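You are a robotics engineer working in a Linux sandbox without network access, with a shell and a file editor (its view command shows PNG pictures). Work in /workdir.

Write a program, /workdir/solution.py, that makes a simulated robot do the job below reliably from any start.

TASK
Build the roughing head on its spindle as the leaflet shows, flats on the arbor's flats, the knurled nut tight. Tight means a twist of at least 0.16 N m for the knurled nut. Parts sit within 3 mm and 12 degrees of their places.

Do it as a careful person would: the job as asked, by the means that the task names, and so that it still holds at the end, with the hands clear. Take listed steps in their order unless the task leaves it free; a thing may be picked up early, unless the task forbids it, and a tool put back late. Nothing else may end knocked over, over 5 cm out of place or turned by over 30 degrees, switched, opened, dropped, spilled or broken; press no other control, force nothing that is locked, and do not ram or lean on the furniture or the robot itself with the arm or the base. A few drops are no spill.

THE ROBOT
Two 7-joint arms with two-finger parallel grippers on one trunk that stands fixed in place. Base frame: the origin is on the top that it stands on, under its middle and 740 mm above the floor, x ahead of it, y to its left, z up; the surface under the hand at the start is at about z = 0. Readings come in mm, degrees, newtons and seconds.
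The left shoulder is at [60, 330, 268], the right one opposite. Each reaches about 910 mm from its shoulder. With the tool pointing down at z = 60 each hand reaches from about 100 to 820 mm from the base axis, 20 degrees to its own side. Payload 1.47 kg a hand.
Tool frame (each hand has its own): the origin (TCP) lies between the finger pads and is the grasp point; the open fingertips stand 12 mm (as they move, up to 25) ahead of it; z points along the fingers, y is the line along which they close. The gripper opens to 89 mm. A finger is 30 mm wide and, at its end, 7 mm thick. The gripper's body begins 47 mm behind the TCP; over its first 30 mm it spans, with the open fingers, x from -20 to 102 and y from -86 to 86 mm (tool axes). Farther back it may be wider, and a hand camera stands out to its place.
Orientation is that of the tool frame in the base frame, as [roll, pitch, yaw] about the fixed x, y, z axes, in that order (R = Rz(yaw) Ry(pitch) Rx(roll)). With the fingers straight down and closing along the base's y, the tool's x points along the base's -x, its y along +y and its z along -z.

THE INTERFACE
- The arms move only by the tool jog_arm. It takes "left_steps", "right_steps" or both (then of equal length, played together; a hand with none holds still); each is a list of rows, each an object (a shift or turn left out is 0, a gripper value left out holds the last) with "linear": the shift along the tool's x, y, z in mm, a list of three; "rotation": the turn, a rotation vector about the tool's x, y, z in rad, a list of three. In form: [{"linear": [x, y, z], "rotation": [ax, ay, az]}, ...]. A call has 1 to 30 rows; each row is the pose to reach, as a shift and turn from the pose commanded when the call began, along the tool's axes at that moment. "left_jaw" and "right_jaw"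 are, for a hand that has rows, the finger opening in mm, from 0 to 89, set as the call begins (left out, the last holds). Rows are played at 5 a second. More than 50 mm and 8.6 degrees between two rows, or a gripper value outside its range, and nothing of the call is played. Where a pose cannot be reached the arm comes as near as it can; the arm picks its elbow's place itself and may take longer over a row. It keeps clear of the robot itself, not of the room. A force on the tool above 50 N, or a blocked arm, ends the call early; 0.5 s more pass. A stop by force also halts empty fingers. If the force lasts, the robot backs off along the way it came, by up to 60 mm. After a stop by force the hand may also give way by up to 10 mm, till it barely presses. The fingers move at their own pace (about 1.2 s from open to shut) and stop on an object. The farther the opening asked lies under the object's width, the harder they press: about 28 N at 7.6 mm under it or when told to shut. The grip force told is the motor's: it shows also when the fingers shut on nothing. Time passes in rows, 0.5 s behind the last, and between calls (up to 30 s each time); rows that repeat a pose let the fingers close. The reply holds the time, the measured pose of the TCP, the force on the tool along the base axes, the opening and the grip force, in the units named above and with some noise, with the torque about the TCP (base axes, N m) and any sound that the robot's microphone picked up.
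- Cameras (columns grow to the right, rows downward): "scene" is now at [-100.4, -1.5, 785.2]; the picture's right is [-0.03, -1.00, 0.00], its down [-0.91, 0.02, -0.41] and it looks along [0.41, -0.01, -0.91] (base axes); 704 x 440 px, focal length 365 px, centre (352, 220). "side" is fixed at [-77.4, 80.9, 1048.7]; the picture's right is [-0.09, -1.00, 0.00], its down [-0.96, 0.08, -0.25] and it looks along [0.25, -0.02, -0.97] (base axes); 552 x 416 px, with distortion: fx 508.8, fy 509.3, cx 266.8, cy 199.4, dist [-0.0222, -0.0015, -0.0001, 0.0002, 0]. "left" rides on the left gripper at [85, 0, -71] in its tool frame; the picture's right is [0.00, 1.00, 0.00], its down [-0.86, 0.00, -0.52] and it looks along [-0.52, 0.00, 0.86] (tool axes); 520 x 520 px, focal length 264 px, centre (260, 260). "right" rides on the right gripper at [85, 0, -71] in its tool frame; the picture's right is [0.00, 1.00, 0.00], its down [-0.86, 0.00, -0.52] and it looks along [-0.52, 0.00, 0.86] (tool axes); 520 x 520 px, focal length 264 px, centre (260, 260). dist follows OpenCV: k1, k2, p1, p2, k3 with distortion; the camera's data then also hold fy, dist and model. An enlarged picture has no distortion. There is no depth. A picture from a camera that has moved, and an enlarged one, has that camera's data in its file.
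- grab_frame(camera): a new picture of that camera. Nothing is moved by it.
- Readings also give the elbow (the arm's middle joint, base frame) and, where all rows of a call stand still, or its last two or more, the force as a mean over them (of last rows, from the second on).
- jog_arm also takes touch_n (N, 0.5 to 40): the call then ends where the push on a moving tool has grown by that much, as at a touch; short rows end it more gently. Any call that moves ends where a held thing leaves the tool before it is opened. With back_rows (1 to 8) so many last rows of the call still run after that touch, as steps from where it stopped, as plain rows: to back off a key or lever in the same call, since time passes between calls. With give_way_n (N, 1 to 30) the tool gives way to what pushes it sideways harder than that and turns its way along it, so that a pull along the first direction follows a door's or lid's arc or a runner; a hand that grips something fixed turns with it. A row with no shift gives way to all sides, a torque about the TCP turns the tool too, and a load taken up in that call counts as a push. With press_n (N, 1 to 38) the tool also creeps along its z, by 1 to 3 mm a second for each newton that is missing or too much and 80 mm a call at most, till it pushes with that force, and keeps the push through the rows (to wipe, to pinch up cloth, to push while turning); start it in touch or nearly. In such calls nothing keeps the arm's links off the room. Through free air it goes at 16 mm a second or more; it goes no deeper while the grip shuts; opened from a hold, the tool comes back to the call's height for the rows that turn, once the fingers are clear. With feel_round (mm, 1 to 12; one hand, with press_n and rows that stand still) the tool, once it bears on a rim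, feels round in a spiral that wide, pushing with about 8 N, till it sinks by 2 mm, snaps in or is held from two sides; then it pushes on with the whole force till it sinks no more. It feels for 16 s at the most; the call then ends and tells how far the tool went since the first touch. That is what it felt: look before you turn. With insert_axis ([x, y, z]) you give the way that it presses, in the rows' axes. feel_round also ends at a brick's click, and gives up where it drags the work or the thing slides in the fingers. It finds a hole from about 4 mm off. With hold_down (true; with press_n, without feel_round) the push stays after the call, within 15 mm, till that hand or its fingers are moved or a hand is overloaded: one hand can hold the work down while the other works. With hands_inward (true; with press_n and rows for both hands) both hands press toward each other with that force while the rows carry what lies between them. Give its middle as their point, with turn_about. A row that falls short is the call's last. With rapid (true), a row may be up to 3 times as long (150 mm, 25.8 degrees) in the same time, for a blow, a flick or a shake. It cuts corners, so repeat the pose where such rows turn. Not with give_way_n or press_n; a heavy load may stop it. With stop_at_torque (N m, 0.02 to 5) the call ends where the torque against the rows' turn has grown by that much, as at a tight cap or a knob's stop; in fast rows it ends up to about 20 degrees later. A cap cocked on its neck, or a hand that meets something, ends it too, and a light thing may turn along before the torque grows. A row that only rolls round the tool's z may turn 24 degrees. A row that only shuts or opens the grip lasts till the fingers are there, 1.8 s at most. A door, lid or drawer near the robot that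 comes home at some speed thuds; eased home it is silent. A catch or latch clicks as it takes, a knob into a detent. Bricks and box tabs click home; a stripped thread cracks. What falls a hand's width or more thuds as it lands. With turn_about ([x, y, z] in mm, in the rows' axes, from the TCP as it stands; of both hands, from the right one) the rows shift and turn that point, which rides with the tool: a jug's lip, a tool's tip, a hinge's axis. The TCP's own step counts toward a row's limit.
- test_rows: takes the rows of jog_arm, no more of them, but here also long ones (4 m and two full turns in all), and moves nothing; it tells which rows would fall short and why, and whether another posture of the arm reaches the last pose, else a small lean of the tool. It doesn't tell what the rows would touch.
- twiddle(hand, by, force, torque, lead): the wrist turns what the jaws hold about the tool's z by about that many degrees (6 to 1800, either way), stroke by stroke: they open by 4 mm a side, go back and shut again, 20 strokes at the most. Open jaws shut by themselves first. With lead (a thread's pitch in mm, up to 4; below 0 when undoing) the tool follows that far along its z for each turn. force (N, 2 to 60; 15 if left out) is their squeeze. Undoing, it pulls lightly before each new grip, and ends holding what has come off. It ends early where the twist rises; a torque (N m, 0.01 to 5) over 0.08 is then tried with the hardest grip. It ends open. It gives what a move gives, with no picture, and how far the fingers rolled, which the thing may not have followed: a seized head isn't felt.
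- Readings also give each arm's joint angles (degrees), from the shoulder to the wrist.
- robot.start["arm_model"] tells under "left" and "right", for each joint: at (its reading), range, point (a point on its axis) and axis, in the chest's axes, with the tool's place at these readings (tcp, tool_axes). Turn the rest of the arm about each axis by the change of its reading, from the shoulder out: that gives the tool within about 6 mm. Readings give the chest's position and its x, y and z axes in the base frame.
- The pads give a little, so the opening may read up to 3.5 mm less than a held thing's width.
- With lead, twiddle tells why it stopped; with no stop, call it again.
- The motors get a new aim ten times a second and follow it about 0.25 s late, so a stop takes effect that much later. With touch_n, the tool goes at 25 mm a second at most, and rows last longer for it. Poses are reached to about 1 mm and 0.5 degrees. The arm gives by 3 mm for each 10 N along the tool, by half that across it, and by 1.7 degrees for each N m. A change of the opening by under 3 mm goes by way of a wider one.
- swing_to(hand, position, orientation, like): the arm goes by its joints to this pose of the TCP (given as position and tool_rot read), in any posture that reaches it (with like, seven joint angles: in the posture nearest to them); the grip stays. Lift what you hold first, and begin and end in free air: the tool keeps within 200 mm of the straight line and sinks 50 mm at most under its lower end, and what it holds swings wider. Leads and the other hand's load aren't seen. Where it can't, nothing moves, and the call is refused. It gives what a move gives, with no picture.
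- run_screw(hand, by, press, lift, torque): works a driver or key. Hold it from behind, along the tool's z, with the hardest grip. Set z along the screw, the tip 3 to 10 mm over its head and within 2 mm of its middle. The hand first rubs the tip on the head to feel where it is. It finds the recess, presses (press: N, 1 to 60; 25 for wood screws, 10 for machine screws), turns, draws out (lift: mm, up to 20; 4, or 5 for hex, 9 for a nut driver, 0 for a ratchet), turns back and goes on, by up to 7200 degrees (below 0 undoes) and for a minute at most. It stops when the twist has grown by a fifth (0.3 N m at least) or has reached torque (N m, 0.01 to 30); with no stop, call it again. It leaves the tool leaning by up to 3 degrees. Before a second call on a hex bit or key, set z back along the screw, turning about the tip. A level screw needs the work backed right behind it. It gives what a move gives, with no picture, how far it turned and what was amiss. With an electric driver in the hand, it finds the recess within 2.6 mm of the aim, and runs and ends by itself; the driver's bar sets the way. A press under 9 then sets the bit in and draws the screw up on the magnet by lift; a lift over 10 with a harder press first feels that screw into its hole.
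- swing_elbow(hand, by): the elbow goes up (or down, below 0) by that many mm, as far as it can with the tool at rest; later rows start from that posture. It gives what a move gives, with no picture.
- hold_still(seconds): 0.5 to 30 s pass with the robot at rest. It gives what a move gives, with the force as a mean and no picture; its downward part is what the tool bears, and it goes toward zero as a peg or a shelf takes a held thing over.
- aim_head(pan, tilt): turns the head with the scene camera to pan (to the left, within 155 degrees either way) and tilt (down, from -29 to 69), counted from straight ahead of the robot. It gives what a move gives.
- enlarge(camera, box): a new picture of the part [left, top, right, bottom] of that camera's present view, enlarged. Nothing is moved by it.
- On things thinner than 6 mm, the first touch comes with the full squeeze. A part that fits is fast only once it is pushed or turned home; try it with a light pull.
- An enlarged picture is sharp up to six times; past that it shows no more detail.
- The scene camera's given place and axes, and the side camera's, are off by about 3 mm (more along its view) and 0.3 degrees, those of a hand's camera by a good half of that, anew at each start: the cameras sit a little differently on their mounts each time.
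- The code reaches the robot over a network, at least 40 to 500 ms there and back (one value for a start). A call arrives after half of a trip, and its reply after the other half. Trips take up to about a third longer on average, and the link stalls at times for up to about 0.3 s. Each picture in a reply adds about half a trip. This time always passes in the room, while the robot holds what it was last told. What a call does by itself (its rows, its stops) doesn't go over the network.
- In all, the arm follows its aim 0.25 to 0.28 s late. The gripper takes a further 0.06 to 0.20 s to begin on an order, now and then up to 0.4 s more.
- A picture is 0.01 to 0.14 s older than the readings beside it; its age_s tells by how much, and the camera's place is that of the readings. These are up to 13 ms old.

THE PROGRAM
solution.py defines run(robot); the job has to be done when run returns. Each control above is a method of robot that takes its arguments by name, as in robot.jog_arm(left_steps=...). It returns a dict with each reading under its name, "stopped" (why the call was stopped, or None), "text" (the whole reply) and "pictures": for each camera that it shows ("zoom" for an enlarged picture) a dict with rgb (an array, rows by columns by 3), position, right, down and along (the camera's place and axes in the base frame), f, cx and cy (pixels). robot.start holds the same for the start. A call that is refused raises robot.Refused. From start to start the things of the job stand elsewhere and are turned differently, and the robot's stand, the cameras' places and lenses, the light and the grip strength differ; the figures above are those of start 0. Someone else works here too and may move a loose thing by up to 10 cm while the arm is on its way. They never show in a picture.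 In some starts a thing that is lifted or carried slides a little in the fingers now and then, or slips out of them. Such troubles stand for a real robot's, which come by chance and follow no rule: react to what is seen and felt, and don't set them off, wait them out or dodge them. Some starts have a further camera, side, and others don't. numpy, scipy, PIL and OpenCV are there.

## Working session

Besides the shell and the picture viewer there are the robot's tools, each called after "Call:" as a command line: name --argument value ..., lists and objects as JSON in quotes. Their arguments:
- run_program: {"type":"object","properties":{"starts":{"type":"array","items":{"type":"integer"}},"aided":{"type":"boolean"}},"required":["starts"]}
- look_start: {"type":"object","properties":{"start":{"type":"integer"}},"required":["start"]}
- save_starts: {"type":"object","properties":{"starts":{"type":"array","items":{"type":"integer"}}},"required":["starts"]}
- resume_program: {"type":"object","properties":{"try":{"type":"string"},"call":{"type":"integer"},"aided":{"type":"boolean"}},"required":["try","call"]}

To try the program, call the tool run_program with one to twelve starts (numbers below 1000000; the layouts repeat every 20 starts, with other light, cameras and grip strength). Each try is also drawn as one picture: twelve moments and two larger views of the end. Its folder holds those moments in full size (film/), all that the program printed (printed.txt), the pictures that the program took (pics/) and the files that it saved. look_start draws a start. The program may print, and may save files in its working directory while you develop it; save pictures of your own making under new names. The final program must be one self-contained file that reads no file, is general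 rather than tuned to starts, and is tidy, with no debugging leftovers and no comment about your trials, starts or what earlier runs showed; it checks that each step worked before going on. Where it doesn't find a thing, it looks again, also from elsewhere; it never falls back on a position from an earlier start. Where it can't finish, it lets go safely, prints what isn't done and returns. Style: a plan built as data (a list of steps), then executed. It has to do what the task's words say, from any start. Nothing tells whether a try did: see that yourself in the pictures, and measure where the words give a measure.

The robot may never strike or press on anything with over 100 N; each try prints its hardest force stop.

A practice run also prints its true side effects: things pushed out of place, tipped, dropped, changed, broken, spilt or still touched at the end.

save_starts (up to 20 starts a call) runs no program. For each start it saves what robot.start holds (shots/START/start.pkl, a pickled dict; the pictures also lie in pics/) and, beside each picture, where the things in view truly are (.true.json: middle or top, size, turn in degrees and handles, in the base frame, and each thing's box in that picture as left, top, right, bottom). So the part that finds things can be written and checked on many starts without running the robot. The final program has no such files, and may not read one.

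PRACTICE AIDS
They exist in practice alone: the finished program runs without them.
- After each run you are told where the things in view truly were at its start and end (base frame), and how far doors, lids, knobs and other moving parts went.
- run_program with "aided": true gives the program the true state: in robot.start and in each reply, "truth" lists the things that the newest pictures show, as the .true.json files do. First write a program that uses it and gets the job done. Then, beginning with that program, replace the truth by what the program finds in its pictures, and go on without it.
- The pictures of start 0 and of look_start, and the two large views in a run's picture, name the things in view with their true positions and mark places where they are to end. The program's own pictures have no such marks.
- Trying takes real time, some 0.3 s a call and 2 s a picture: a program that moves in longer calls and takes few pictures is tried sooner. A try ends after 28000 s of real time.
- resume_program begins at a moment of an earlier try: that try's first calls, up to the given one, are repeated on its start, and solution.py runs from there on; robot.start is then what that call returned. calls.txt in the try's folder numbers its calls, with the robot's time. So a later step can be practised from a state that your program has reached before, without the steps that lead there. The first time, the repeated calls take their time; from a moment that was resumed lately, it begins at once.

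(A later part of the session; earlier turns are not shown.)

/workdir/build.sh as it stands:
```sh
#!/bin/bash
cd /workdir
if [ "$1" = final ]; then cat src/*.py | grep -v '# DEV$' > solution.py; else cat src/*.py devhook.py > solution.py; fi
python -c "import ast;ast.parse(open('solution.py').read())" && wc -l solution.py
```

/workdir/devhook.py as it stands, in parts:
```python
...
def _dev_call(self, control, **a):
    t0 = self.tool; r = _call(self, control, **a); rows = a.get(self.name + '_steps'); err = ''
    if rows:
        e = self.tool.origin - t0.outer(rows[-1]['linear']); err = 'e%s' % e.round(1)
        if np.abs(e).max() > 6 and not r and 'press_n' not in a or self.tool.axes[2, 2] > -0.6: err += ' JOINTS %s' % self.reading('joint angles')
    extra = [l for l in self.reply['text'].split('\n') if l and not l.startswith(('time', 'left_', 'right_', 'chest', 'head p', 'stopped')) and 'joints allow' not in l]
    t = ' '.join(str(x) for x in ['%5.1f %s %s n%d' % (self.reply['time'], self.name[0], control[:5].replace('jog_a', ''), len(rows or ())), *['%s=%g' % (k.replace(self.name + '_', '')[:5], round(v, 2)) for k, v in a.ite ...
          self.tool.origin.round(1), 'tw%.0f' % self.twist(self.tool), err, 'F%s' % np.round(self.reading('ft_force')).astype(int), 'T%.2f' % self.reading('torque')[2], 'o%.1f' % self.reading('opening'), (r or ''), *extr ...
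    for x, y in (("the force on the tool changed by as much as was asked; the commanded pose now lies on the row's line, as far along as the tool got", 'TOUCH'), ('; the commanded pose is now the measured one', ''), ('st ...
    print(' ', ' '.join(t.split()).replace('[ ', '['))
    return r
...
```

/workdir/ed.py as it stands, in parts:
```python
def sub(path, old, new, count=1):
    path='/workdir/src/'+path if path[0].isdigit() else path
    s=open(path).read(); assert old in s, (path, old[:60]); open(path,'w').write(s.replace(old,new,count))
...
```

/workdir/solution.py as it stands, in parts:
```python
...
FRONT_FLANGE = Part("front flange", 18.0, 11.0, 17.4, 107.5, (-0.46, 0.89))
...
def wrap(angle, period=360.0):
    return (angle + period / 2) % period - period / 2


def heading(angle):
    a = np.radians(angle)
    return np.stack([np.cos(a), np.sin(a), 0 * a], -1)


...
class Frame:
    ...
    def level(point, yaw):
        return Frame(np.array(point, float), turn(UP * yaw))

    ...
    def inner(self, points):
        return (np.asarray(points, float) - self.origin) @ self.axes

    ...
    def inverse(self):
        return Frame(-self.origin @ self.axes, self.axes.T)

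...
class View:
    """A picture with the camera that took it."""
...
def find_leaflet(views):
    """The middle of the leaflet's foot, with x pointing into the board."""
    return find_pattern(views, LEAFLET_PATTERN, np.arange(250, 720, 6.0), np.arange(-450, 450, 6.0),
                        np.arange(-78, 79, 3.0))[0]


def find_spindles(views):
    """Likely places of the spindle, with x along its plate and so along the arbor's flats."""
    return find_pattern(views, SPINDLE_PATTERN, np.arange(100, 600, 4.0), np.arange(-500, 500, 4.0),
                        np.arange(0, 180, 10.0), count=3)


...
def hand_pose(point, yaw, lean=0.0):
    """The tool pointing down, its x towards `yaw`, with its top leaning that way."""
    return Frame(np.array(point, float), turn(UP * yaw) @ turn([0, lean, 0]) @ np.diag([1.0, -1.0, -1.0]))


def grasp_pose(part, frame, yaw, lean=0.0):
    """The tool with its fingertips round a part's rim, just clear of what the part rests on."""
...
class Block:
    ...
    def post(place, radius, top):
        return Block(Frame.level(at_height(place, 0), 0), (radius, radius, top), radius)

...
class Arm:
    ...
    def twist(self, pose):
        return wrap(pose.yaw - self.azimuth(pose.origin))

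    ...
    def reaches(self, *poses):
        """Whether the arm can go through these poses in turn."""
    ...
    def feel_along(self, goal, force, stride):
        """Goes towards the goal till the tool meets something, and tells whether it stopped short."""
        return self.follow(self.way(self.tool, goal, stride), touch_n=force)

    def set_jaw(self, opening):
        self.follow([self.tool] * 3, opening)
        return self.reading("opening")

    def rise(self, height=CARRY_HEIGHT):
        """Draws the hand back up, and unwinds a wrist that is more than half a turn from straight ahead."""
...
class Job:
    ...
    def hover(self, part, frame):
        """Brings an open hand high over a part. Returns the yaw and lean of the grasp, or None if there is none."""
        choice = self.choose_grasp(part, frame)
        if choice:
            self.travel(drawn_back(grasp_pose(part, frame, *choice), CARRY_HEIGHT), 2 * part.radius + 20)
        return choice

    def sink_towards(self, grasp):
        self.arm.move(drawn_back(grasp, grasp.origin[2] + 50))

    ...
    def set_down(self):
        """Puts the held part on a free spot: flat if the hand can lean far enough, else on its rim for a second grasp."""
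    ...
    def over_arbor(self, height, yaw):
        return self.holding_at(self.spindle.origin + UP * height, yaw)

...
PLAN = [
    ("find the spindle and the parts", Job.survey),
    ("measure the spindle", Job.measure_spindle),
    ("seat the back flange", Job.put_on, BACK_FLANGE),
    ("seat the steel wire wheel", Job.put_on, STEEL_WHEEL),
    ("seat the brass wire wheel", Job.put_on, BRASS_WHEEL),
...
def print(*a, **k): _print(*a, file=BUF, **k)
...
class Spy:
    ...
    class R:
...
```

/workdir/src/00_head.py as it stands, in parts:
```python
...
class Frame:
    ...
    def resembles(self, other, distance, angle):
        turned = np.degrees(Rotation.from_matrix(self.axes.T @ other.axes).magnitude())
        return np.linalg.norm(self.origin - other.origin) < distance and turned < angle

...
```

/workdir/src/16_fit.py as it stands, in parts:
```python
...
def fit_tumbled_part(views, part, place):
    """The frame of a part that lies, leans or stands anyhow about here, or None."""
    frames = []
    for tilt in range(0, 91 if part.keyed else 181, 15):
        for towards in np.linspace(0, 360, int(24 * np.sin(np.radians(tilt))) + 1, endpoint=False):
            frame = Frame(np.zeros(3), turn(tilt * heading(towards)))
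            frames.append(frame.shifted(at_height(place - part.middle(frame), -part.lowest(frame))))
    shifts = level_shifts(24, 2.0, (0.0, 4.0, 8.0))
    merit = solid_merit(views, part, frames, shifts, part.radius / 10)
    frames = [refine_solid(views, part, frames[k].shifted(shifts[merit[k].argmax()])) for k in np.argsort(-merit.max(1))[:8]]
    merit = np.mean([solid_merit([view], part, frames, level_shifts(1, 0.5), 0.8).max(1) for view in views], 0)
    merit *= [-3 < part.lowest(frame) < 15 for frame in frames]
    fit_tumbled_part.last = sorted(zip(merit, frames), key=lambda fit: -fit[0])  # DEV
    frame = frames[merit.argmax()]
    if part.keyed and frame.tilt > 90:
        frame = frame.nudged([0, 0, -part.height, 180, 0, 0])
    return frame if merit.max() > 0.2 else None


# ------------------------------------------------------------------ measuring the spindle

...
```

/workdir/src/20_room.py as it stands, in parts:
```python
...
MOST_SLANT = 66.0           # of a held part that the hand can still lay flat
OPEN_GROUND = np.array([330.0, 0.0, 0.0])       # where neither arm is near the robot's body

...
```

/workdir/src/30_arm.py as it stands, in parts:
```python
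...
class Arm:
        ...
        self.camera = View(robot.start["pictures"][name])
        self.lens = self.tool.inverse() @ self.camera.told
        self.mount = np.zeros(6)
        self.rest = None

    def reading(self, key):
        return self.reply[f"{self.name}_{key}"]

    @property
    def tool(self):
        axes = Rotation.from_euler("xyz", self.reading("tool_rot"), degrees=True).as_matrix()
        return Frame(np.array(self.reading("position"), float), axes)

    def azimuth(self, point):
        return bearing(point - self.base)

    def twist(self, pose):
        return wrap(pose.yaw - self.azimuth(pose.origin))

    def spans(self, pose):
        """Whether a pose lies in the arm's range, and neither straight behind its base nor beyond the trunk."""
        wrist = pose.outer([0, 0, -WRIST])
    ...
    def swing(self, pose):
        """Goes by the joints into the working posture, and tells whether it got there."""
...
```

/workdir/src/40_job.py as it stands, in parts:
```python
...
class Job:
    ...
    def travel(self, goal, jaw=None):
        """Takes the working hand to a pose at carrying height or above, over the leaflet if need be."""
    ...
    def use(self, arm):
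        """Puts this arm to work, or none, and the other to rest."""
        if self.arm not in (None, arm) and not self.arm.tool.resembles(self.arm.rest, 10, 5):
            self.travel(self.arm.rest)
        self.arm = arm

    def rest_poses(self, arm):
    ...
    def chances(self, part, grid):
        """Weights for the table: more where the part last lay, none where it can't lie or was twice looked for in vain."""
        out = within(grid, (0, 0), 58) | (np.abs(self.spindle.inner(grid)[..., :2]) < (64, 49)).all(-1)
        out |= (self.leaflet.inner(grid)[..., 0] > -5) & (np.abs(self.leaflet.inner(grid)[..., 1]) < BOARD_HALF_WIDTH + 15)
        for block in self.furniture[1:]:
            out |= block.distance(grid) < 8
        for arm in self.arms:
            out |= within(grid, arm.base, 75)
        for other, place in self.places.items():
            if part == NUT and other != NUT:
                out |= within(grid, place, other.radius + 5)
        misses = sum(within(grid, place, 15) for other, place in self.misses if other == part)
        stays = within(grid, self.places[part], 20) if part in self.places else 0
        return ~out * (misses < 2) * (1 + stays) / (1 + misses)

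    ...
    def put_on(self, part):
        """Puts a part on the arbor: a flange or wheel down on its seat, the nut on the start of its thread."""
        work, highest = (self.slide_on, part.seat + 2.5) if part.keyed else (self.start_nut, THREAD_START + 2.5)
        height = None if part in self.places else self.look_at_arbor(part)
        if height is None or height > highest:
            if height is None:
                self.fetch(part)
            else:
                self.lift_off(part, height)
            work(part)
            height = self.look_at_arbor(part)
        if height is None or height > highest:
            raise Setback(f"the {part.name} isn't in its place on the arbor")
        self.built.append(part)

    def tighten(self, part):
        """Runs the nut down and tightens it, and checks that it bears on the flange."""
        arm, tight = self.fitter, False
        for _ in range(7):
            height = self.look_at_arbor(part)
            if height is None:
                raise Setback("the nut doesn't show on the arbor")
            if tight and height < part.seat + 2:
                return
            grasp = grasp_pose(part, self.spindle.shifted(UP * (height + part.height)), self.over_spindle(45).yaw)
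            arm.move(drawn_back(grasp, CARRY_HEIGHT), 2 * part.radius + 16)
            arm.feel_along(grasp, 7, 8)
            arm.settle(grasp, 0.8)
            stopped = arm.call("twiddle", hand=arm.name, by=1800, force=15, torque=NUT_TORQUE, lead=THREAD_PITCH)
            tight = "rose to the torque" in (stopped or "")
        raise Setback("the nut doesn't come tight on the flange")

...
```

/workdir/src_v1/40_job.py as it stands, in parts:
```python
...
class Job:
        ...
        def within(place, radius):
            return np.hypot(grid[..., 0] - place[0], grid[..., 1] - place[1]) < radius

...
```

View /workdir/v/tables.png

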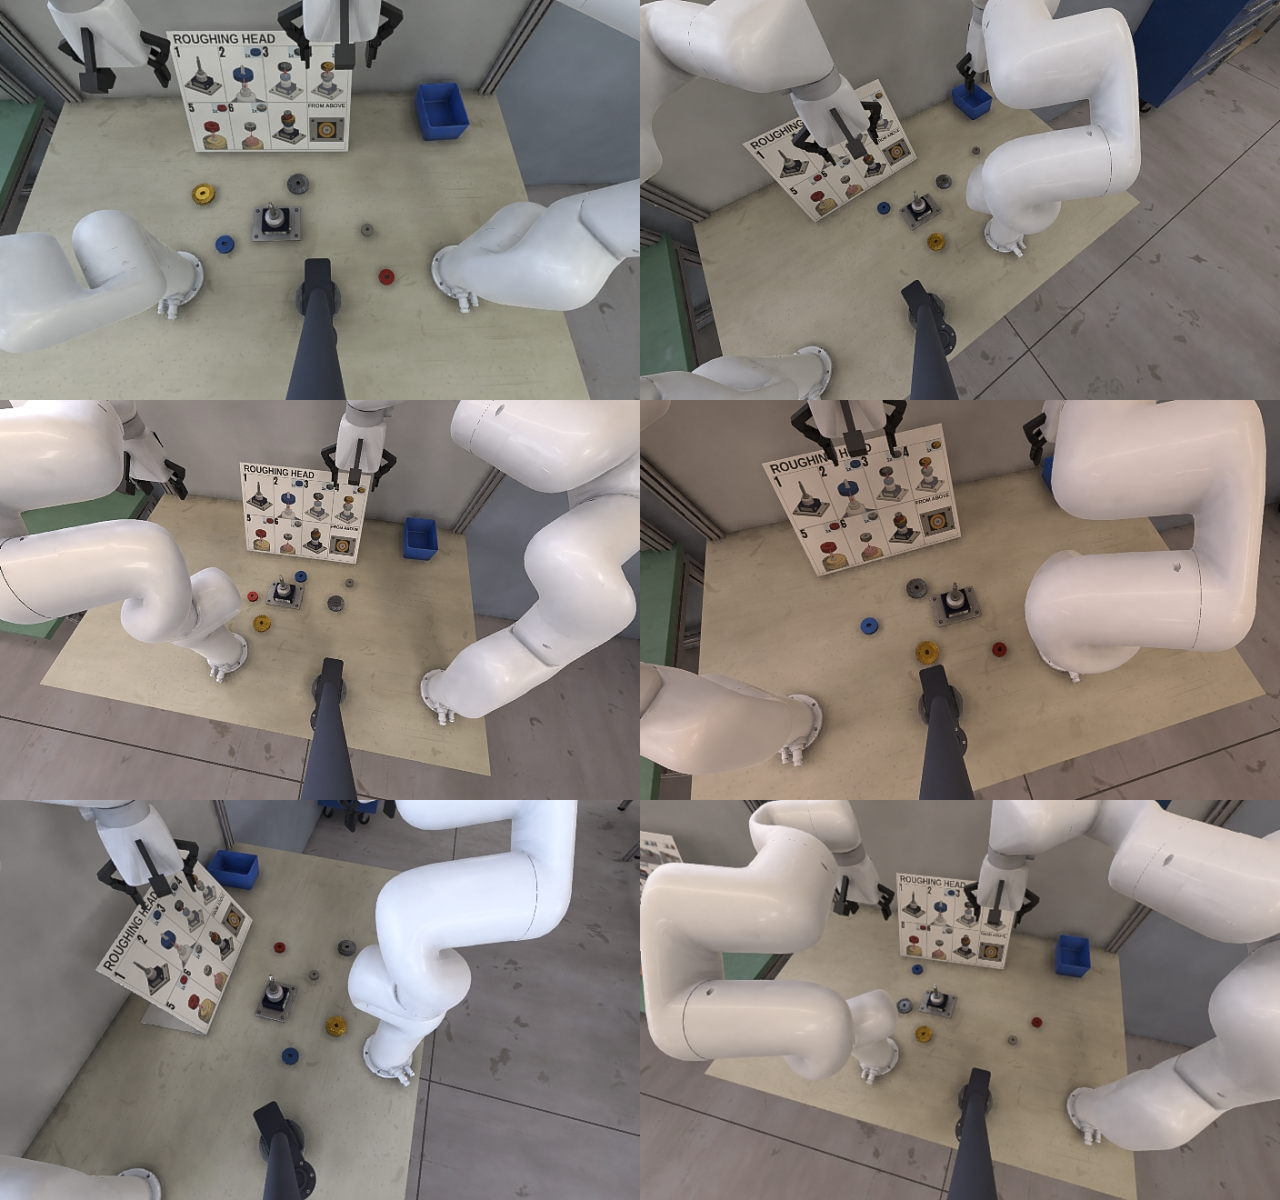

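```bash
cd /workdir && ./build.sh final && python - <<'E'
import json,glob,pickle,numpy as np
import solution as S
for s in range(20):
    st=pickle.load(open(f'shots/{s}/start.pkl','rb'))
    views=[S.View(st['pictures'][n]) for n in ('scene','left','right')]
    sp=S.find_spindles(views)[0][1]; lf=S.find_leaflet(views)[1]
    th={}
    for f in glob.glob(f'shots/{s}/pics/*.true.json'):
        t=json.load(open(f)); t=t['things'] if isinstance(t,dict) else t
        for x in t: th[x['name']]=x
    P=np.array([v['centre'] for k,v in th.items() if any(w in k for w in('flange','wheel','nut'))])
    yaw=lf.yaw+S.wrap(sp.yaw-lf.yaw,90); B=S.Frame.level(sp.origin,yaw)
    print(s,sp.origin[:2],'bench yaw %.0f'%yaw,'d',np.hypot(*(P-sp.origin)[:,:2].T).round(),'leaflet',B.inner(lf.origin)[:2].round(), 'robot',B.inner([0,0,0])[:2].round())
E
```

```text
1393 solution.py
0 [192. 100.] bench yaw 0 d [135. 119. 210. 296. 225.] leaflet [208.  14.] robot [-192. -100.]
1 [ 240. -152.] bench yaw 0 d [160. 113. 184. 141. 100.] leaflet [184. 104.] robot [-240.  152.]
2 [ 288. -152.] bench yaw 0 d [130. 141. 125. 340. 327.] leaflet [190. 104.] robot [-288.  152.]
3 [ 288. -100.] bench yaw -0 d [125. 241. 176. 115. 257.] leaflet [148. 124.] robot [-288.  100.]
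4 [ 244. -100.] bench yaw 0 d [122. 191. 243. 214. 275.] leaflet [210. -20.] robot [-244.  100.]
5 [ 292. -100.] bench yaw 0 d [129. 153. 268. 122. 227.] leaflet [210. -14.] robot [-292.  100.]
6 [288. 204.] bench yaw 0 d [ 96. 183. 125. 109. 236.] leaflet [172. -24.] robot [-288. -204.]
7 [ 288. -100.] bench yaw 0 d [ 93. 159. 143. 145. 200.] leaflet [166.  64.] robot [-288.  100.]
8 [ 292. -100.] bench yaw -0 d [238. 206. 160. 163. 120.] leaflet [198.  16.] robot [-292.  100.]
9 [ 236. -100.] bench yaw 0 d [229. 120. 143. 159. 353.] leaflet [200. 130.] robot [-236.  100.]
10 [348. 148.] bench yaw -40 d [135. 172. 190. 275. 257.] leaflet [205.  -5.] robot [-171. -337.]
11 [ 288. -104.] bench yaw -0 d [292. 136.  98. 167. 265.] leaflet [160.  80.] robot [-288.  104.]
12 [ 292. -100.] bench yaw 0 d [128. 244. 164. 103. 136.] leaflet [186.  16.] robot [-292.  100.]
13 [ 344. -152.] bench yaw -0 d [118. 185. 211. 158. 128.] leaflet [170. 152.] robot [-344.  152.]
14 [272.  76.] bench yaw -50 d [103. 133. 138. 313. 116.] leaflet [148. 161.] robot [-117. -257.]
15 [ 344. -148.] bench yaw 40 d [127. 126. 109. 199. 197.] leaflet [205. -10.] robot [-168.  334.]
16 [ 344. -148.] bench yaw 50 d [170. 282. 184. 193. 136.] leaflet [155. -76.] robot [-108.  359.]
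17 [ 296. -100.] bench yaw 0 d [171. 214. 177. 188.  94.] leaflet [164.  10.] robot [-296.  100.]
18 [292. 200.] bench yaw 0 d [175. 121. 128. 354. 291.] leaflet [192.  -2.] robot [-292. -200.]
19 [ 340. -204.] bench yaw 0 d [309. 145. 157. 201. 141.] leaflet [204.  66.] robot [-340.  204.]
```

```bash
cd /workdir && python - <<'E'
from ed import sub
sub('src/40_job.py','''        out = within(grid, (0, 0), 58) | (np.abs(self.spindle.inner(grid)[..., :2]) < (64, 49)).all(-1)
''','''        out = within(grid, (0, 0), 58) | ~within(grid, self.spindle.origin, BENCH_RADIUS)
        out |= (np.abs(self.spindle.inner(grid)[..., :2]) < (64, 49)).all(-1)
''')
sub('src/20_room.py','''OPEN_GROUND =''','''BENCH_RADIUS = 490.0        # about as far as the bench reaches round the spindle
OPEN_GROUND =''')
sub('src/16_fit.py','''merit.max() > 0.2 else None


# ------------------------------------------------------------------ measuring the spindle''','''merit.max() > 0.28 else None


# ------------------------------------------------------------------ measuring the spindle''')
sub('devhook.py','''        if np.abs(e).max() > 6 and''','''        err += ' J%d/%d/%d' % tuple(self.reading('joint angles')[:3])
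        if np.abs(e).max() > 6 and''')
E
./build.sh
```

```text
1504 solution.py
```

Call:
run_program --starts '[40,100,105,49,10,16]'

```text
start 40: the program ran to its end; ended at 682 s after 277 calls; force stops 0; side effects: none; picture: runs/026_start40/film.png
truly, at the start (base frame, mm): back flange middle [139.0, 224.0, 6.0], turned -109.0 degrees; steel wire wheel middle [299.0, 47.0, 7.0], turned -162.0 degrees; brass wire wheel middle [275.0, 293.0, 7.0], turned -64.0 degrees; front flange middle [51.0, -160.0, 6.0], turned 101.0 degrees; knurled nut middle [166.0, -123.0, 8.0], turned 132.0 degrees; leaflet middle [497.0, 119.0, 133.0], turned -91.0 degrees
truly, at the end (base frame, mm): back flange middle [190.0, 100.0, 76.0], turned -91.0 degrees; steel wire wheel middle [190.0, 100.0, 88.0], turned -90.0 degrees; brass wire wheel middle [190.0, 100.0, 101.0], turned -91.0 degrees; front flange middle [190.0, 99.0, 113.0], turned 90.0 degrees; knurled nut middle [190.0, 100.0, 127.0], turned -179.0 degrees
Setback: the part slipped out of the fingers
Setback: the part slipped out of the fingers
Setback: the part slipped out of the fingers
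Setback: the part slipped out of the fingers
Setback: the part slipped out of the fingers
Setback: the part slipped out of the fingers
Setback: the fingers didn't get down round the knurled nut
Setback: the fingers didn't get down round the knurled nut
The roughing head is built and its nut is tight. cpu 88

start 100: the program ran to its end; ended at 604 s after 256 calls; force stops 0; side effects: none; picture: runs/026_start100/film.png
truly, at the start (base frame, mm): back flange middle [139.0, 224.0, 6.0], turned -109.0 degrees; steel wire wheel middle [299.0, 47.0, 7.0], turned -162.0 degrees; brass wire wheel middle [275.0, 293.0, 7.0], turned -64.0 degrees; front flange middle [51.0, -160.0, 6.0], turned 101.0 degrees; knurled nut middle [166.0, -123.0, 8.0], turned 132.0 degrees; leaflet middle [497.0, 119.0, 133.0], turned -91.0 degrees
truly, at the end (base frame, mm): back flange middle [190.0, 101.0, 76.0], turned -94.0 degrees; steel wire wheel middle [190.0, 100.0, 88.0], turned -90.0 degrees; brass wire wheel middle [190.0, 100.0, 101.0], turned -91.0 degrees; front flange middle [190.0, 99.0, 113.0], turned 87.0 degrees; knurled nut middle [190.0, 100.0, 127.0], turned -149.0 degrees
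Setback: the part slipped out of the fingers
Setback: the part slipped out of the fingers
TUMBLED#27 back  m0.55 [209.  42.  11.] tilt 2 None 
Setback: the part slipped out of the fingers
The roughing head is built and its nut is tight. cpu 103

start 105: the program ran to its end; ended at 451 s after 199 calls; force stops 0; side effects: none; picture: runs/026_start105/film.png
truly, at the start (base frame, mm): back flange middle [407.0, -42.0, 6.0], turned 157.0 degrees; steel wire wheel middle [190.0, 14.0, 7.0], turned 25.0 degrees; brass wire wheel middle [231.0, 161.0, 7.0], turned 44.0 degrees; front flange middle [185.0, -159.0, 6.0], turned -76.0 degrees; knurled nut middle [258.0, -324.0, 8.0], turned -42.0 degrees; leaflet middle [587.0, -104.0, 133.0], turned -85.0 degrees
truly, at the end (base frame, mm): back flange middle [290.0, -100.0, 76.0], turned -90.0 degrees; steel wire wheel middle [290.0, -100.0, 88.0], turned 90.0 degrees; brass wire wheel middle [290.0, -100.0, 101.0], turned 91.0 degrees; front flange middle [290.0, -100.0, 113.0], turned -92.0 degrees; knurled nut middle [290.0, -100.0, 127.0], turned 116.0 degrees
Setback: the fingers didn't get hold of the back flange
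Setback: the part slipped out of the fingers
The roughing head is built and its nut is tight. cpu 68

start 49: the program ran to its end; ended at 392 s after 149 calls; force stops 0; side effects: none; picture: runs/026_start49/film.png
truly, at the start (base frame, mm): back flange middle [246.0, 129.0, 6.0], turned -106.0 degrees; steel wire wheel middle [318.0, -13.0, 7.0], turned 31.0 degrees; brass wire wheel middle [136.0, 2.0, 7.0], turned -6.0 degrees; front flange middle [95.0, -173.0, 6.0], turned 160.0 degrees; knurled nut middle [287.0, -449.0, 8.0], turned 35.0 degrees; leaflet middle [536.0, 38.0, 133.0], turned -87.0 degrees
truly, at the end (base frame, mm): back flange middle [240.0, -100.0, 76.0], turned -91.0 degrees; steel wire wheel middle [240.0, -100.0, 88.0], turned 90.0 degrees; brass wire wheel middle [240.0, -99.0, 101.0], turned 90.0 degrees; front flange middle [240.0, -99.0, 113.0], turned 90.0 degrees; knurled nut middle [240.0, -100.0, 127.0], turned -171.0 degrees
The roughing head is built and its nut is tight. cpu 48

start 10: the program ran to its end; ended at 382 s after 157 calls; force stops 0; side effects: none; picture: runs/026_start10/film.png
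truly, at the start (base frame, mm): back flange middle [464.0, 79.0, 6.0], turned -167.0 degrees; steel wire wheel middle [297.0, 312.0, 7.0], turned 107.0 degrees; brass wire wheel middle [528.0, 208.0, 7.0], turned 65.0 degrees; front flange middle [217.0, -94.0, 6.0], turned -180.0 degrees; knurled nut middle [95.0, 193.0, 8.0], turned -107.0 degrees; leaflet middle [575.0, -53.0, 133.0], turned -136.0 degrees
truly, at the end (base frame, mm): back flange middle [347.0, 149.0, 76.0], turned -136.0 degrees; steel wire wheel middle [347.0, 148.0, 88.0], turned 44.0 degrees; brass wire wheel middle [347.0, 149.0, 101.0], turned 44.0 degrees; front flange middle [347.0, 149.0, 113.0], turned -139.0 degrees; knurled nut middle [346.0, 149.0, 127.0], turned -5.0 degrees
The roughing head is built and its nut is tight. cpu 49

start 16: the program ran to its end; ended at 389 s after 154 calls; force stops 0; side effects: none; picture: runs/026_start16/film.png
truly, at the start (base frame, mm): back flange middle [179.0, -107.0, 6.0], turned 50.0 degrees; steel wire wheel middle [408.0, -423.0, 7.0], turned 59.0 degrees; brass wire wheel middle [193.0, -254.0, 7.0], turned 177.0 degrees; front flange middle [514.0, -240.0, 6.0], turned -142.0 degrees; knurled nut middle [367.0, -282.0, 8.0], turned -104.0 degrees; leaflet middle [567.0, -3.0, 133.0], turned -41.0 degrees
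truly, at the end (base frame, mm): back flange middle [346.0, -149.0, 76.0], turned -45.0 degrees; steel wire wheel middle [346.0, -148.0, 88.0], turned 134.0 degrees; brass wire wheel middle [347.0, -148.0, 101.0], turned 135.0 degrees; front flange middle [346.0, -148.0, 113.0], turned -46.0 degrees; knurled nut middle [346.0, -149.0, 127.0], turned -10.0 degrees
The roughing head is built and its nut is tight. cpu 49
```

```bash
cd /workdir; for s in 40 100 105 49 10 16; do echo "== $s"; grep -o "^ *[0-9.]* [lr] .* J-\?[0-9]*/-\?[0-9]*/-\?[0-9]*" runs/026_start$s/trace.txt | awk '{print $2 substr($NF,2)}' | awk 'NR%4==0' | tr '\n' ' '; echo; done; grep -n -B12 -A8 "didn't get down" runs/026_start40/trace.txt | cut -c1-260 | head -70
```

```text
== 40
r28/-23/8 r9/-7/62 l-17/-21/59 l40/55/50 l41/55/50 r-32/-37/96 r-11/-49/57 r-52/-11/-2 r-16/-30/88 r-21/-30/86 r-31/-32/101 r-50/-40/103 r-21/-28/82 r-46/-51/106 r-33/-44/81 r-47/-47/108 r-31/-42/80 r-46/-49/107 r-31/-43/79 r-44/-50/106 r-17/-22/85 r-23/-22/91 r-18/-21/85 r-87/-56/147 r-53/-1/125 r-53/-8/125 r-42/65/90 r-24/65/100 r-25/65/100 r-55/79/91 r-55/78/123 r-59/71/91 r-10/41/94 r-8/41/90 r-51/81/130 r-51/98/99 r-52/92/101 r-34/99/129 r-92/21/145 r-59/-1/132 r-41/-4/114 r-32/-4/104 r-12/-8/83 r29/-1/44 
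== 100
r29/-23/7 r4/-5/67 l-14/-21/56 l41/55/48 l42/56/47 r-31/-41/94 r-11/-38/69 r-31/-42/98 r-20/-32/84 l-13/-33/28 r-15/-34/29 r-19/-56/71 l24/28/51 l17/27/49 l29/46/44 r7/-34/43 r-9/0/63 r-4/2/78 r10/17/63 r1/19/56 r7/26/48 r0/3/72 r12/16/61 r46/59/38 r16/-1/55 r17/0/55 r17/-3/55 r30/-20/51 r14/12/37 r23/-33/33 r22/-34/33 r16/0/56 r16/-3/56 r35/-21/37 r42/0/30 r44/1/29 r45/1/28 r42/1/30 r-18/-13/-28 
== 105
r73/-38/-35 r2/-35/38 r-82/-32/122 r-37/1/77 r-62/-40/103 r-7/-36/49 r-8/-33/53 r-6/-37/47 r-25/-42/100 r0/-32/43 r0/-28/45 r-45/-31/105 r-57/-45/124 r1/-31/42 r1/-29/43 r3/-32/39 r18/-22/45 r5/-35/52 r6/-35/52 r-10/-18/90 r11/-29/33 r10/-25/34 r-14/-16/18 r-15/-33/15 r-17/-1/17 r-17/-10/19 r-15/-37/14 r-7/-24/20 r-10/-11/22 r26/-24/18 r2/-30/41 r26/-24/18 r38/-25/6 
== 49
r72/-45/-32 r25/-38/24 r24/32/44 r15/-37/35 r14/-27/41 r2/17/45 r18/-38/31 r17/-34/34 r3/-51/62 r-11/-45/96 r18/-35/31 r17/-32/34 r13/-45/47 r31/-39/32 r30/23/40 r25/11/42 r25/11/41 r9/-40/40 r9/-42/38 r-21/-13/-7 r47/-32/4 r47/-31/4 r43/-33/7 r47/-33/4 
== 10
r26/-24/9 l-48/-65/61 l-82/-51/110 l-44/-57/65 l-44/-56/69 l-42/-56/62 l-26/-18/40 l-7/-25/38 l-8/-16/42 l-20/20/36 l-16/26/31 l-10/-26/41 l-10/-22/43 l-4/0/74 l18/28/50 l-11/-27/42 l-12/-23/44 l12/-37/50 l28/-22/50 l16/10/44 l24/-28/42 l25/-44/33 l-15/-29/45 l11/-23/20 l14/-23/17 l7/-41/-24 
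== 16
r-55/-26/23 r-9/-31/38 r20/-18/52 r-18/-30/48 r-19/-26/51 r-31/-18/16 r-32/5/16 r0/-23/32 r0/-25/30 r-9/-16/36 r3/9/57 r4/3/58 r7/-13/62 r-23/-34/53 r-25/-30/57 r-35/1/47 r-37/2/48 r-8/-26/39 r-10/-22/42 r-51/-8/64 r-9/-30/38 r-9/-27/40 r-32/-40/60 r-7/-25/39 r24/-19/7 r-13/-13/-33 
239-  436.3 r n6 press=8 [189.6 99.7 132.6] tw-83 e[-0.1 0.3 -4.4] J-7/41/89 F[0 -1 7] T-0.02 o35.6
240-  438.6 r n3 jaw=52 [189.6 99.6 132.6] tw-83 e[0. -0.1 0. ] J-7/41/89 F[0 0 0] T-0.01 o51.7
241-  439.9 r n2 [189.8 98.7 183.4] tw-83 e[0.2 -0.7 -1.6] J-12/40/97 F[-1 0 0] T0.01 o51.7
242-   HEIGHT#62 front flange 106.5 [106.5    0.74   0.23]
243-   grasp right yaw 63 lean 0 [ 165.7 -124.7   16. ] tilt 0
244-  447.2 r n12 jaw=50 [165.5 -123.9 183.5] tw-0 e[-0.2 0.8 -1.5] J-51/81/130 F[-1 1 -1] T0.03 o49.6
245-   SIGHT#63 knurl 1.65 [ 168. -121.]
246-  449.7 r n3 [164.8 -123. 78.9] tw-0 e[-2.9 -2.3 0.8] J-54/80/108 F[0 0 1] T0.00 o49.6
247-   FIT#64 knurled nut [ 166.14 -123.18   16.65] yaw 0.0 tilt [-0.32 -0.38] met 0.96 1.00 sup 1.37 collar 0.04 
248-> grip knurled nut  
249-  453.1 r n7 touch=7 [167.4 -122.4 55.9] tw0 e[1.4 1.1 27.8] J-51/98/99 JOINTS [-51.1, 98.1, 99.1, 167.7, -82.7, 100.0, 53.8] F[0 0 0] T-0.01 o49.6 right hand out of reach, approached as far as the arm can: row 4 (row 4: the arm would meet the robot's body
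250-  454.2 r n7 touch=7 [167.5 -122.4 56. ] tw0 e[1.5 1.1 27.9] J-51/98/99 JOINTS [-51.1, 98.1, 99.1, 167.7, -82.6, 100.0, 53.8] F[0 0 -1] T-0.03 o49.6 right hand out of reach, approached as far as the arm can: row 1 (row 1: the arm would meet the robot's bod
251:Setback: the fingers didn't get down round the knurled nut
252-  456.1 r n3 jaw=61.6 [167.5 -122.4 56. ] tw0 e[0. 0. 0.] J-51/98/99 F[0 0 1] T-0.03 o61.3
253-  458.0 r n4 [167.2 -122.3 185.3] tw0 e[-0.6 -0.5 0.3] J-39/93/129 F[0 -1 1] T0.01 o61.3
254-   grasp right yaw 33 lean 0 [ 167.7 -120.7   16. ] tilt 0
255-  462.9 r n5 jaw=50 [167.7 -119.7 185.2] tw-30 e[0. 1. 0.2] J-44/87/129 F[0 0 0] T-0.03 o49.7
256-   SIGHT#65 knurl 1.58 [ 170. -123.]
257-  465.2 r n3 [169. -124.6 78.7] tw-29 e[-0.7 -1.9 0.6] J-52/90/106 F[1 0 0] T0.02 o49.7
258-   FIT#66 knurled nut [ 166.   -123.2    16.27] yaw 0.0 tilt [-0.3 -0.1] met 0.98 1.00 sup 1.43 collar 0.04 
259-> grip knurled nut  
260-  467.8 r n7 touch=7 [168.7 -122.7 63.5] tw-29 e[2.9 0.6 35.4] J-52/92/101 JOINTS [-52.7, 92.3, 101.9, 167.9, -78.9, 94.6, 82.3] F[0 -1 0] T-0.03 o49.7 right hand out of reach, approached as far as the arm can: row 3 (row 3: the arm would meet the robot's 
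261-  468.9 r n9 touch=7 [168.6 -122.7 63.6] tw-29 e[2.8 0.6 35.5] J-52/92/101 JOINTS [-52.7, 92.3, 101.9, 167.9, -78.9, 94.6, 82.3] F[0 0 1] T0.01 o49.7 right hand out of reach, approached as far as the arm can: row 1 (row 1: the arm would meet the robot's bo
262:Setback: the fingers didn't get down round the knurled nut
263-  470.6 r n3 jaw=61.7 [168.6 -122.7 63.6] tw-29 e[0. 0. 0.] J-52/92/101 F[0 1 0] T0.01 o61.6
264-  472.1 r n3 [167.1 -123.5 184.3] tw-30 e[-1.6 -0.3 -0.7] J-44/89/129 F[2 0 0] T-0.01 o61.6
265-   grasp right yaw 92 lean 0 [ 169.7 -122.7   16. ] tilt 0
266-  478.5 r n10 jaw=50 [171.1 -121.7 185.7] tw30 e[1.4 1. 0.7] J-34/99/129 F[-1 0 0] T0.02 o49.6
267-   SIGHT#67 knurl 1.83 [ 170. -121.]
268-  480.7 r n3 [170.1 -118.9 77.6] tw30 e[0.4 1.8 -0.5] J-47/99/104 F[0 1 -1] T0.00 o49.6
269-   FIT#68 knurled nut [ 166.19 -123.36   16.21] yaw -0.0 tilt [ 0.12 -0.19] met 0.92 1.00 sup 1.22 collar 0.05 
270-> grip knurled nut  
```

```bash
cd /workdir && cat > t14.py <<'E'
import pickle,numpy as np
from scipy.optimize import least_squares
from scipy.spatial.transform import Rotation as R
import solution as S
np.set_printoptions(suppress=True,precision=0,linewidth=200)
m=pickle.load(open('shots/0/start.pkl','rb'))['arm_model']['right']
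def fk(q):
    p=np.array(m['tcp'],float); A=np.array(m['tool_axes']).T; e=np.array(m['point'][3],float)
    for k in range(6,-1,-1):
        M=R.from_rotvec(np.array(m['axis'][k])*(q[k]-m['at'][k]),degrees=True).as_matrix(); c=np.array(m['point'][k])
        p=c+M@(p-c); A=M@A
        if k<3: e=c+M@(e-c)
    return S.Frame(p+[0,0,268],A), e+[0,0,268]
base=np.array([60,-330,0.])
for r,h in ((380,480),(300,500),(200,580)):
    goal=S.hand_pose(base+r*S.heading(0.)+S.UP*h,0)
    def ik(j3,q0):
        def f(x):
            q=np.r_[x[:2],j3,x[2:]]; F,_=fk(q); return np.r_[F.origin-goal.origin,300*R.from_matrix(F.axes@goal.axes.T).as_rotvec()]
        s=least_squares(f,np.delete(q0,2)); return np.r_[s.x[:2],j3,s.x[2:]],s.cost
    q0,_=ik(0,np.array([0,-20,0,90,0,110,0.])); print('rest',r,h,q0)
    for j3 in (30,50,70,90,110,140):
        for g in ([-j3*.7,-40,j3,90,30,100,0],[-j3*.5,60,j3,90,-60,100,0]):
            q,c=ik(j3,np.array(g,float))
            if c>1 or abs(q[1])>116: continue
            D=np.array([fk(q+(q0-q)*t)[0].origin-goal.origin for t in np.linspace(0,1,21)]); k=np.linalg.norm(D,axis=1).argmax()
            print('  ',q,'elbow',fk(q)[1]-base,'dev',D[k])
E
python t14.py
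```

```text
rest 380 480 [  0. -12.   0.  87.   0. 105.   0.]
   [-137.  -69.   30.   78.   68.  150.  -60.] elbow [205. 156. 416.] dev [-152.    7.  121.]
   [-38. -14.  30.  87.   7. 105.  -7.] elbow [ -5.  37. 563.] dev [-3. -0.  4.]
   [-71. -23.  50.  86.  18. 108. -17.] elbow [ 11.  91. 551.] dev [-17.  -1.  22.]
   [-71. -23.  50.  86.  18. 108. -17.] elbow [ 11.  91. 551.] dev [-17.  -1.  22.]
   [-128.   17.  140.   87.  -11.  106.   11.] elbow [ -1. -56. 560.] dev [ 36.  14. -88.]
   [-56.  61. 140.  80. -58. 138.  53.] elbow [ 162. -177.  444.] dev [   6.  120. -140.]
rest 300 500 [  0. -24.   0.  94.   0. 110.   0.]
   [-121.  -63.   30.   86.   48.  143.  -65.] elbow [146. 193. 442.] dev [-100.    2.   62.]
   [-53. -31.  30.  93.  16. 113. -20.] elbow [-46. 105. 543.] dev [-12.  -1.  10.]
rest 200 580 [  0. -28.   0.  79.   0. 129.   0.]
```

```bash
cd /workdir && python - <<'E'
from ed import sub
sub('src/40_job.py','''        """Puts this arm to work, or none, and the other to rest."""
        if self.arm not in (None, arm) and not self.arm.tool.resembles(self.arm.rest, 10, 5):
            self.travel(self.arm.rest)
        self.arm = arm
''','''        """Puts this arm to work, or none, and the other to rest in its working posture."""
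        if self.arm not in (None, arm):
            if not self.arm.tool.resembles(self.arm.rest, 10, 5):
                self.travel(self.arm.rest)
            if self.arm.drift > 45:
                self.arm.swing(self.arm.rest)
        self.arm = arm

    def mind_posture(self):
        if self.arm and self.arm.drift > 75:
            self.use(None)
''')
sub('src/40_job.py','''        work, highest = (self.slide_on''','''        self.mind_posture()
        work, highest = (self.slide_on''')
sub('src/40_job.py','''        arm, tight = self.fitter, False
''','''        self.mind_posture()
        arm, tight = self.fitter, False
''')
sub('src/30_arm.py','''    def azimuth(self, point):''','''    @property
    def drift(self):
        """How far the upper arm has rolled out of the working posture."""
        return abs(self.reading("joint angles")[2])

    def azimuth(self, point):''')
E
cat exp_pocket.py; cat exp_gap.py; grep -v "^$" runs/020_start100/printed.txt | head -20
```

```text
def _probe(self):
    for spot in SPOTS:
        self.places[NUT] = np.array([*spot, 16.0]); self.tried_grasps.clear()
        try:
            choice = self.choose_grasp(NUT); arm = self.arm
            if not choice:
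                print('DROP', spot, 'no grasp'); continue
            g = grasp_pose(NUT, self.places[NUT], *choice)
            self.travel(drawn_back(g, CARRY_HEIGHT), 50); arm.move(drawn_back(g, 60)); J = arm.reading('joint angles'); arm.rise()
            ok = [int(arm.reaches(hand_pose(self.spindle.origin + UP * 185, arm.azimuth(self.spindle.origin) + t))) for t in (-90, -45, 0, 45, 90)]
            print('DROP', spot, arm.name, 'tw%.0f lean %d' % (arm.twist(g), choice[1]), np.round(J).astype(int), ok)
            self.use(None)
        except (Setback, self.robot.Refused) as e:
            print('DROP', spot, 'FAIL', e); self.arm.swing(self.arm.rest)
PLAN[1:] = [('probe', _probe)]
ATTEMPTS = 1

def _probe(self):
    arm = self.arms[1]; self.use(arm)
    self.travel(hand_pose(arm.base + 300 * heading(30) + UP * 185, 30), 60)
    for z in (185, 300):
        for r in (130, 160, 190, 220):
            out = []
            for tw in range(-140, 141, 20):
                poses = [hand_pose(arm.base + r * heading(a) + UP * z, a + tw) for a in np.linspace(40, 170, 22)]
                first = arm.way(arm.tool, poses[0]); first = [first[k] for k in np.linspace(0, len(first) - 1, 8).round().astype(int)]
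                t = self.robot.test_rows(**arm.rows(first + poses))['text']
                import re
                m = re.search(r'row (\d+): ([^;]*)', t)
                out.append('ok' if 'fall short' not in t else '%d%s' % (40 + (int(m[1]) - 9) * 130 / 21, 'b' if 'body' in m[2] else 'j' if 'joint' in m[2] else 's' if 'itself' in m[2] else '?'))
                if m and out[-1][-1] == '?': print(m[2])
            print('DROP', z, r, *['%4s' % o for o in out])
PLAN[1:] = [('probe', _probe)]
ATTEMPTS = 1
Setback: the fingers didn't get hold of the front flange
Setback: there is no room to put the front flange down
Setback: there is no room to put the front flange down
Setback: there is no room to put the front flange down
Setback: there is no room to put the front flange down
Setback: the arm can't turn the front flange to fit the arbor
Setback: there is no room to put the front flange down
Setback: there is no room to put the front flange down
Setback: there is no room to put the front flange down
Setback: the arm can't turn the front flange to fit the arbor
Setback: there is no room to put the front flange down
Setback: there is no room to put the front flange down
Setback: there is no room to put the front flange down
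Setback: the arm can't turn the front flange to fit the arbor
Setback: there is no room to put the front flange down
Setback: there is no room to put the front flange down
Setback: there is no room to put the front flange down
Setback: the arm can't turn the front flange to fit the arbor
Setback: there is no room to put the front flange down
Setback: there is no room to put the front flange down
```

```bash
cd /workdir && cat > exp_pocket.py <<'E'

def _probe(self):
    part = FRONT_FLANGE; real = self.places[part]; self.furniture.append(Block.post(real, 22, 12))
    for spot in SPOTS:
        self.places[part] = np.array([*spot, 11.0]); self.tried_grasps.clear(); frame = Frame.level(self.places[part], 0)
        try:
            self.mind_posture()
            choice = self.hover(part, frame); arm = self.arm
            if not choice:
                print('DROP', spot, 'no grasp'); continue
            g = grasp_pose(part, frame, *choice)
            self.sink_towards(g); arm.feel_along(g, 7, 8); J = arm.reading('joint angles'); err = arm.tool.origin - g.origin
            arm.set_jaw(36); self.held = part, arm.tool.inverse() @ frame; self.places.pop(part); arm.rise()
            if arm is self.fitter and not choice[1]:
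                ok = [int(arm.reaches(self.over_arbor(160, self.spindle.yaw + t))) for t in (0, 180)]
                if any(ok): self.travel(self.over_arbor(160, self.spindle.yaw + 180 * ok.index(1)))
            else:
                self.set_down(); ok = self.places[part][:2].round()
            self.held = None
            print('DROP', spot, arm.name, 'tw%.0f lean %d' % (arm.twist(g), choice[1]), np.round(J[:4]).astype(int), err.round(), ok)
        except (Setback, self.robot.Refused) as e:
            print('DROP', spot, 'FAIL', e); self.held = None; self.arm.rise(); self.arm.swing(self.arm.rest)
    self.use(None)
PLAN[1:] = [('probe', _probe)]
ATTEMPTS = 1
E
./build.sh && cat exp_pocket.py >> solution.py && echo "SPOTS=[(-45,-160),(-30,-110),(-25,-215),(10,-90),(20,-230),(60,-225),(70,-85),(120,-235),(0,-160),(-20,170),(30,110),(60,230),(110,40),(150,-330)]" >> solution.py
```

```text
1518 solution.py
```

Call:
run_program --starts '[12,18]'

```text
start 12: the program ran to its end; ended at 501 s after 295 calls; force stops 0; side effects: none; picture: runs/027_start12/film.png
truly, at the start (base frame, mm): back flange middle [285.0, 28.0, 6.0], turned -134.0 degrees; steel wire wheel middle [400.0, -319.0, 7.0], turned -82.0 degrees; brass wire wheel middle [395.0, -228.0, 7.0], turned -165.0 degrees; front flange middle [386.0, -59.0, 6.0], turned -175.0 degrees; knurled nut middle [205.0, -204.0, 8.0], turned 123.0 degrees; leaflet middle [573.0, -86.0, 133.0], turned -87.0 degrees; parts bin middle [600.0, -550.0, 35.0], turned -87.0 degrees
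truly, at the end (base frame, mm): back flange middle [285.0, 28.0, 6.0], turned -134.0 degrees; steel wire wheel middle [400.0, -319.0, 7.0], turned -82.0 degrees; brass wire wheel middle [395.0, -228.0, 7.0], turned -165.0 degrees; front flange middle [386.0, -59.0, 6.0], turned -175.0 degrees; knurled nut middle [205.0, -204.0, 8.0], turned 123.0 degrees
DROP (-45, -160) right tw0 lean 8 [ 92 -26  40 175] [-2. -2.  2.] [159. -28.]
DROP (-30, -110) right tw68 lean 38 [ 84   6  50 154] [-0. -1. -1.] [190.  -0.]
DROP (-25, -215) right tw10 lean 26 [ 87 -20  50 170] [ 0.  1. -3.] [162.   2.]
DROP (10, -90) no grasp
DROP (20, -230) right tw29 lean 32 [ 88 -23  46 173] [0. 1. 1.] [160.  31.]
DROP (60, -225) right tw-28 lean 38 [ 47 -11  29 169] [ 1. -0.  1.] [190.  -1.]
DROP (70, -85) left tw30 lean 14 [-38 -35 121 125] [-2. -1.  0.] [162. -59.]
DROP (120, -235) right tw0 lean 32 [ 39 -15  21 171] [ 0. -1. -0.] [191.   1.]
DROP (0, -160) right tw59 lean 26 [ 86 -20  48 171] [-1. -0. -0.] [162.  -1.]
DROP (-20, 170) left tw88 lean 38 [ 33 -16  53 170] [ 1. -1.  1.] [159.  91.]
DROP (30, 110) right tw-50 lean 0 [ 42  26  50 133] [ 2.  1. -0.] [1, 1]
DROP (60, 230) left tw28 lean 38 [ 32 -14  44 170] [1. 0. 2.] [162.  89.]
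DROP (110, 40) right tw-50 lean 20 [ 15  28  60 136] [-2. -1.  1.] [158.  61.]
The roughing head is built and its nut is tight. cpu 76

start 18: the program ran to its end; ended at 434 s after 262 calls; force stops 0; side effects: none; picture: runs/027_start18/film.png
truly, at the start (base frame, mm): back flange middle [416.0, 323.0, 6.0], turned -146.0 degrees; steel wire wheel middle [251.0, 314.0, 7.0], turned 8.0 degrees; brass wire wheel middle [165.0, 213.0, 7.0], turned 135.0 degrees; front flange middle [303.0, -154.0, 6.0], turned 72.0 degrees; knurled nut middle [216.0, -81.0, 8.0], turned 85.0 degrees; leaflet middle [578.0, 211.0, 133.0], turned -86.0 degrees
truly, at the end (base frame, mm): back flange middle [416.0, 323.0, 6.0], turned -146.0 degrees; steel wire wheel middle [251.0, 314.0, 7.0], turned 8.0 degrees; brass wire wheel middle [165.0, 213.0, 7.0], turned 135.0 degrees; front flange middle [303.0, -154.0, 6.0], turned 72.0 degrees; knurled nut middle [216.0, -81.0, 8.0], turned 85.0 degrees
DROP (-45, -160) right tw0 lean 8 [ 92 -24  40 175] [ 1.  0. -1.] [160.  -1.]
DROP (-30, -110) right tw68 lean 38 [ 82   6  52 154] [-1.  1.  1.] [160.  -2.]
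DROP (-25, -215) right tw10 lean 26 [ 88 -23  50 170] [-1. -1.  2.] [157.  -3.]
DROP (10, -90) no grasp
DROP (20, -230) right tw29 lean 32 [ 89 -26  47 172] [-5.  3. 13.] [161.  32.]
DROP (60, -225) right tw-28 lean 38 [ 43 -10  33 168] [-2.  0. -0.] [158.  -1.]
DROP (70, -85) left tw30 lean 14 [-37 -35 120 126] [ 1.  2. -1.] [189.  -1.]
DROP (120, -235) right tw0 lean 32 [ 38 -15  22 171] [1. 2. 0.] [311. -60.]
DROP (0, -160) right tw59 lean 26 [ 85 -20  49 171] [-1.  1.  1.] [159.  -1.]
DROP (-20, 170) left tw88 lean 38 [ 31 -16  54 169] [ 1. -5.  1.] [162.  58.]
DROP (30, 110) FAIL the right hand didn't get to its place: the arm fell short
DROP (60, 230) left tw28 lean 38 [ 27 -14  50 169] [-1. -1. -2.] [192.  88.]
DROP (110, 40) right tw-50 lean 20 [-36 -42 109 131] [-2.  1. -2.] [160.  61.]
DROP (150, -330) right tw0 lean 38 [-23 -14  25 169] [ 6. -0. 13.] [313. -58.]
The roughing head is built and its nut is tight. cpu 79
```

```bash
cd /workdir && ./build.sh
```

```text
1518 solution.py
```

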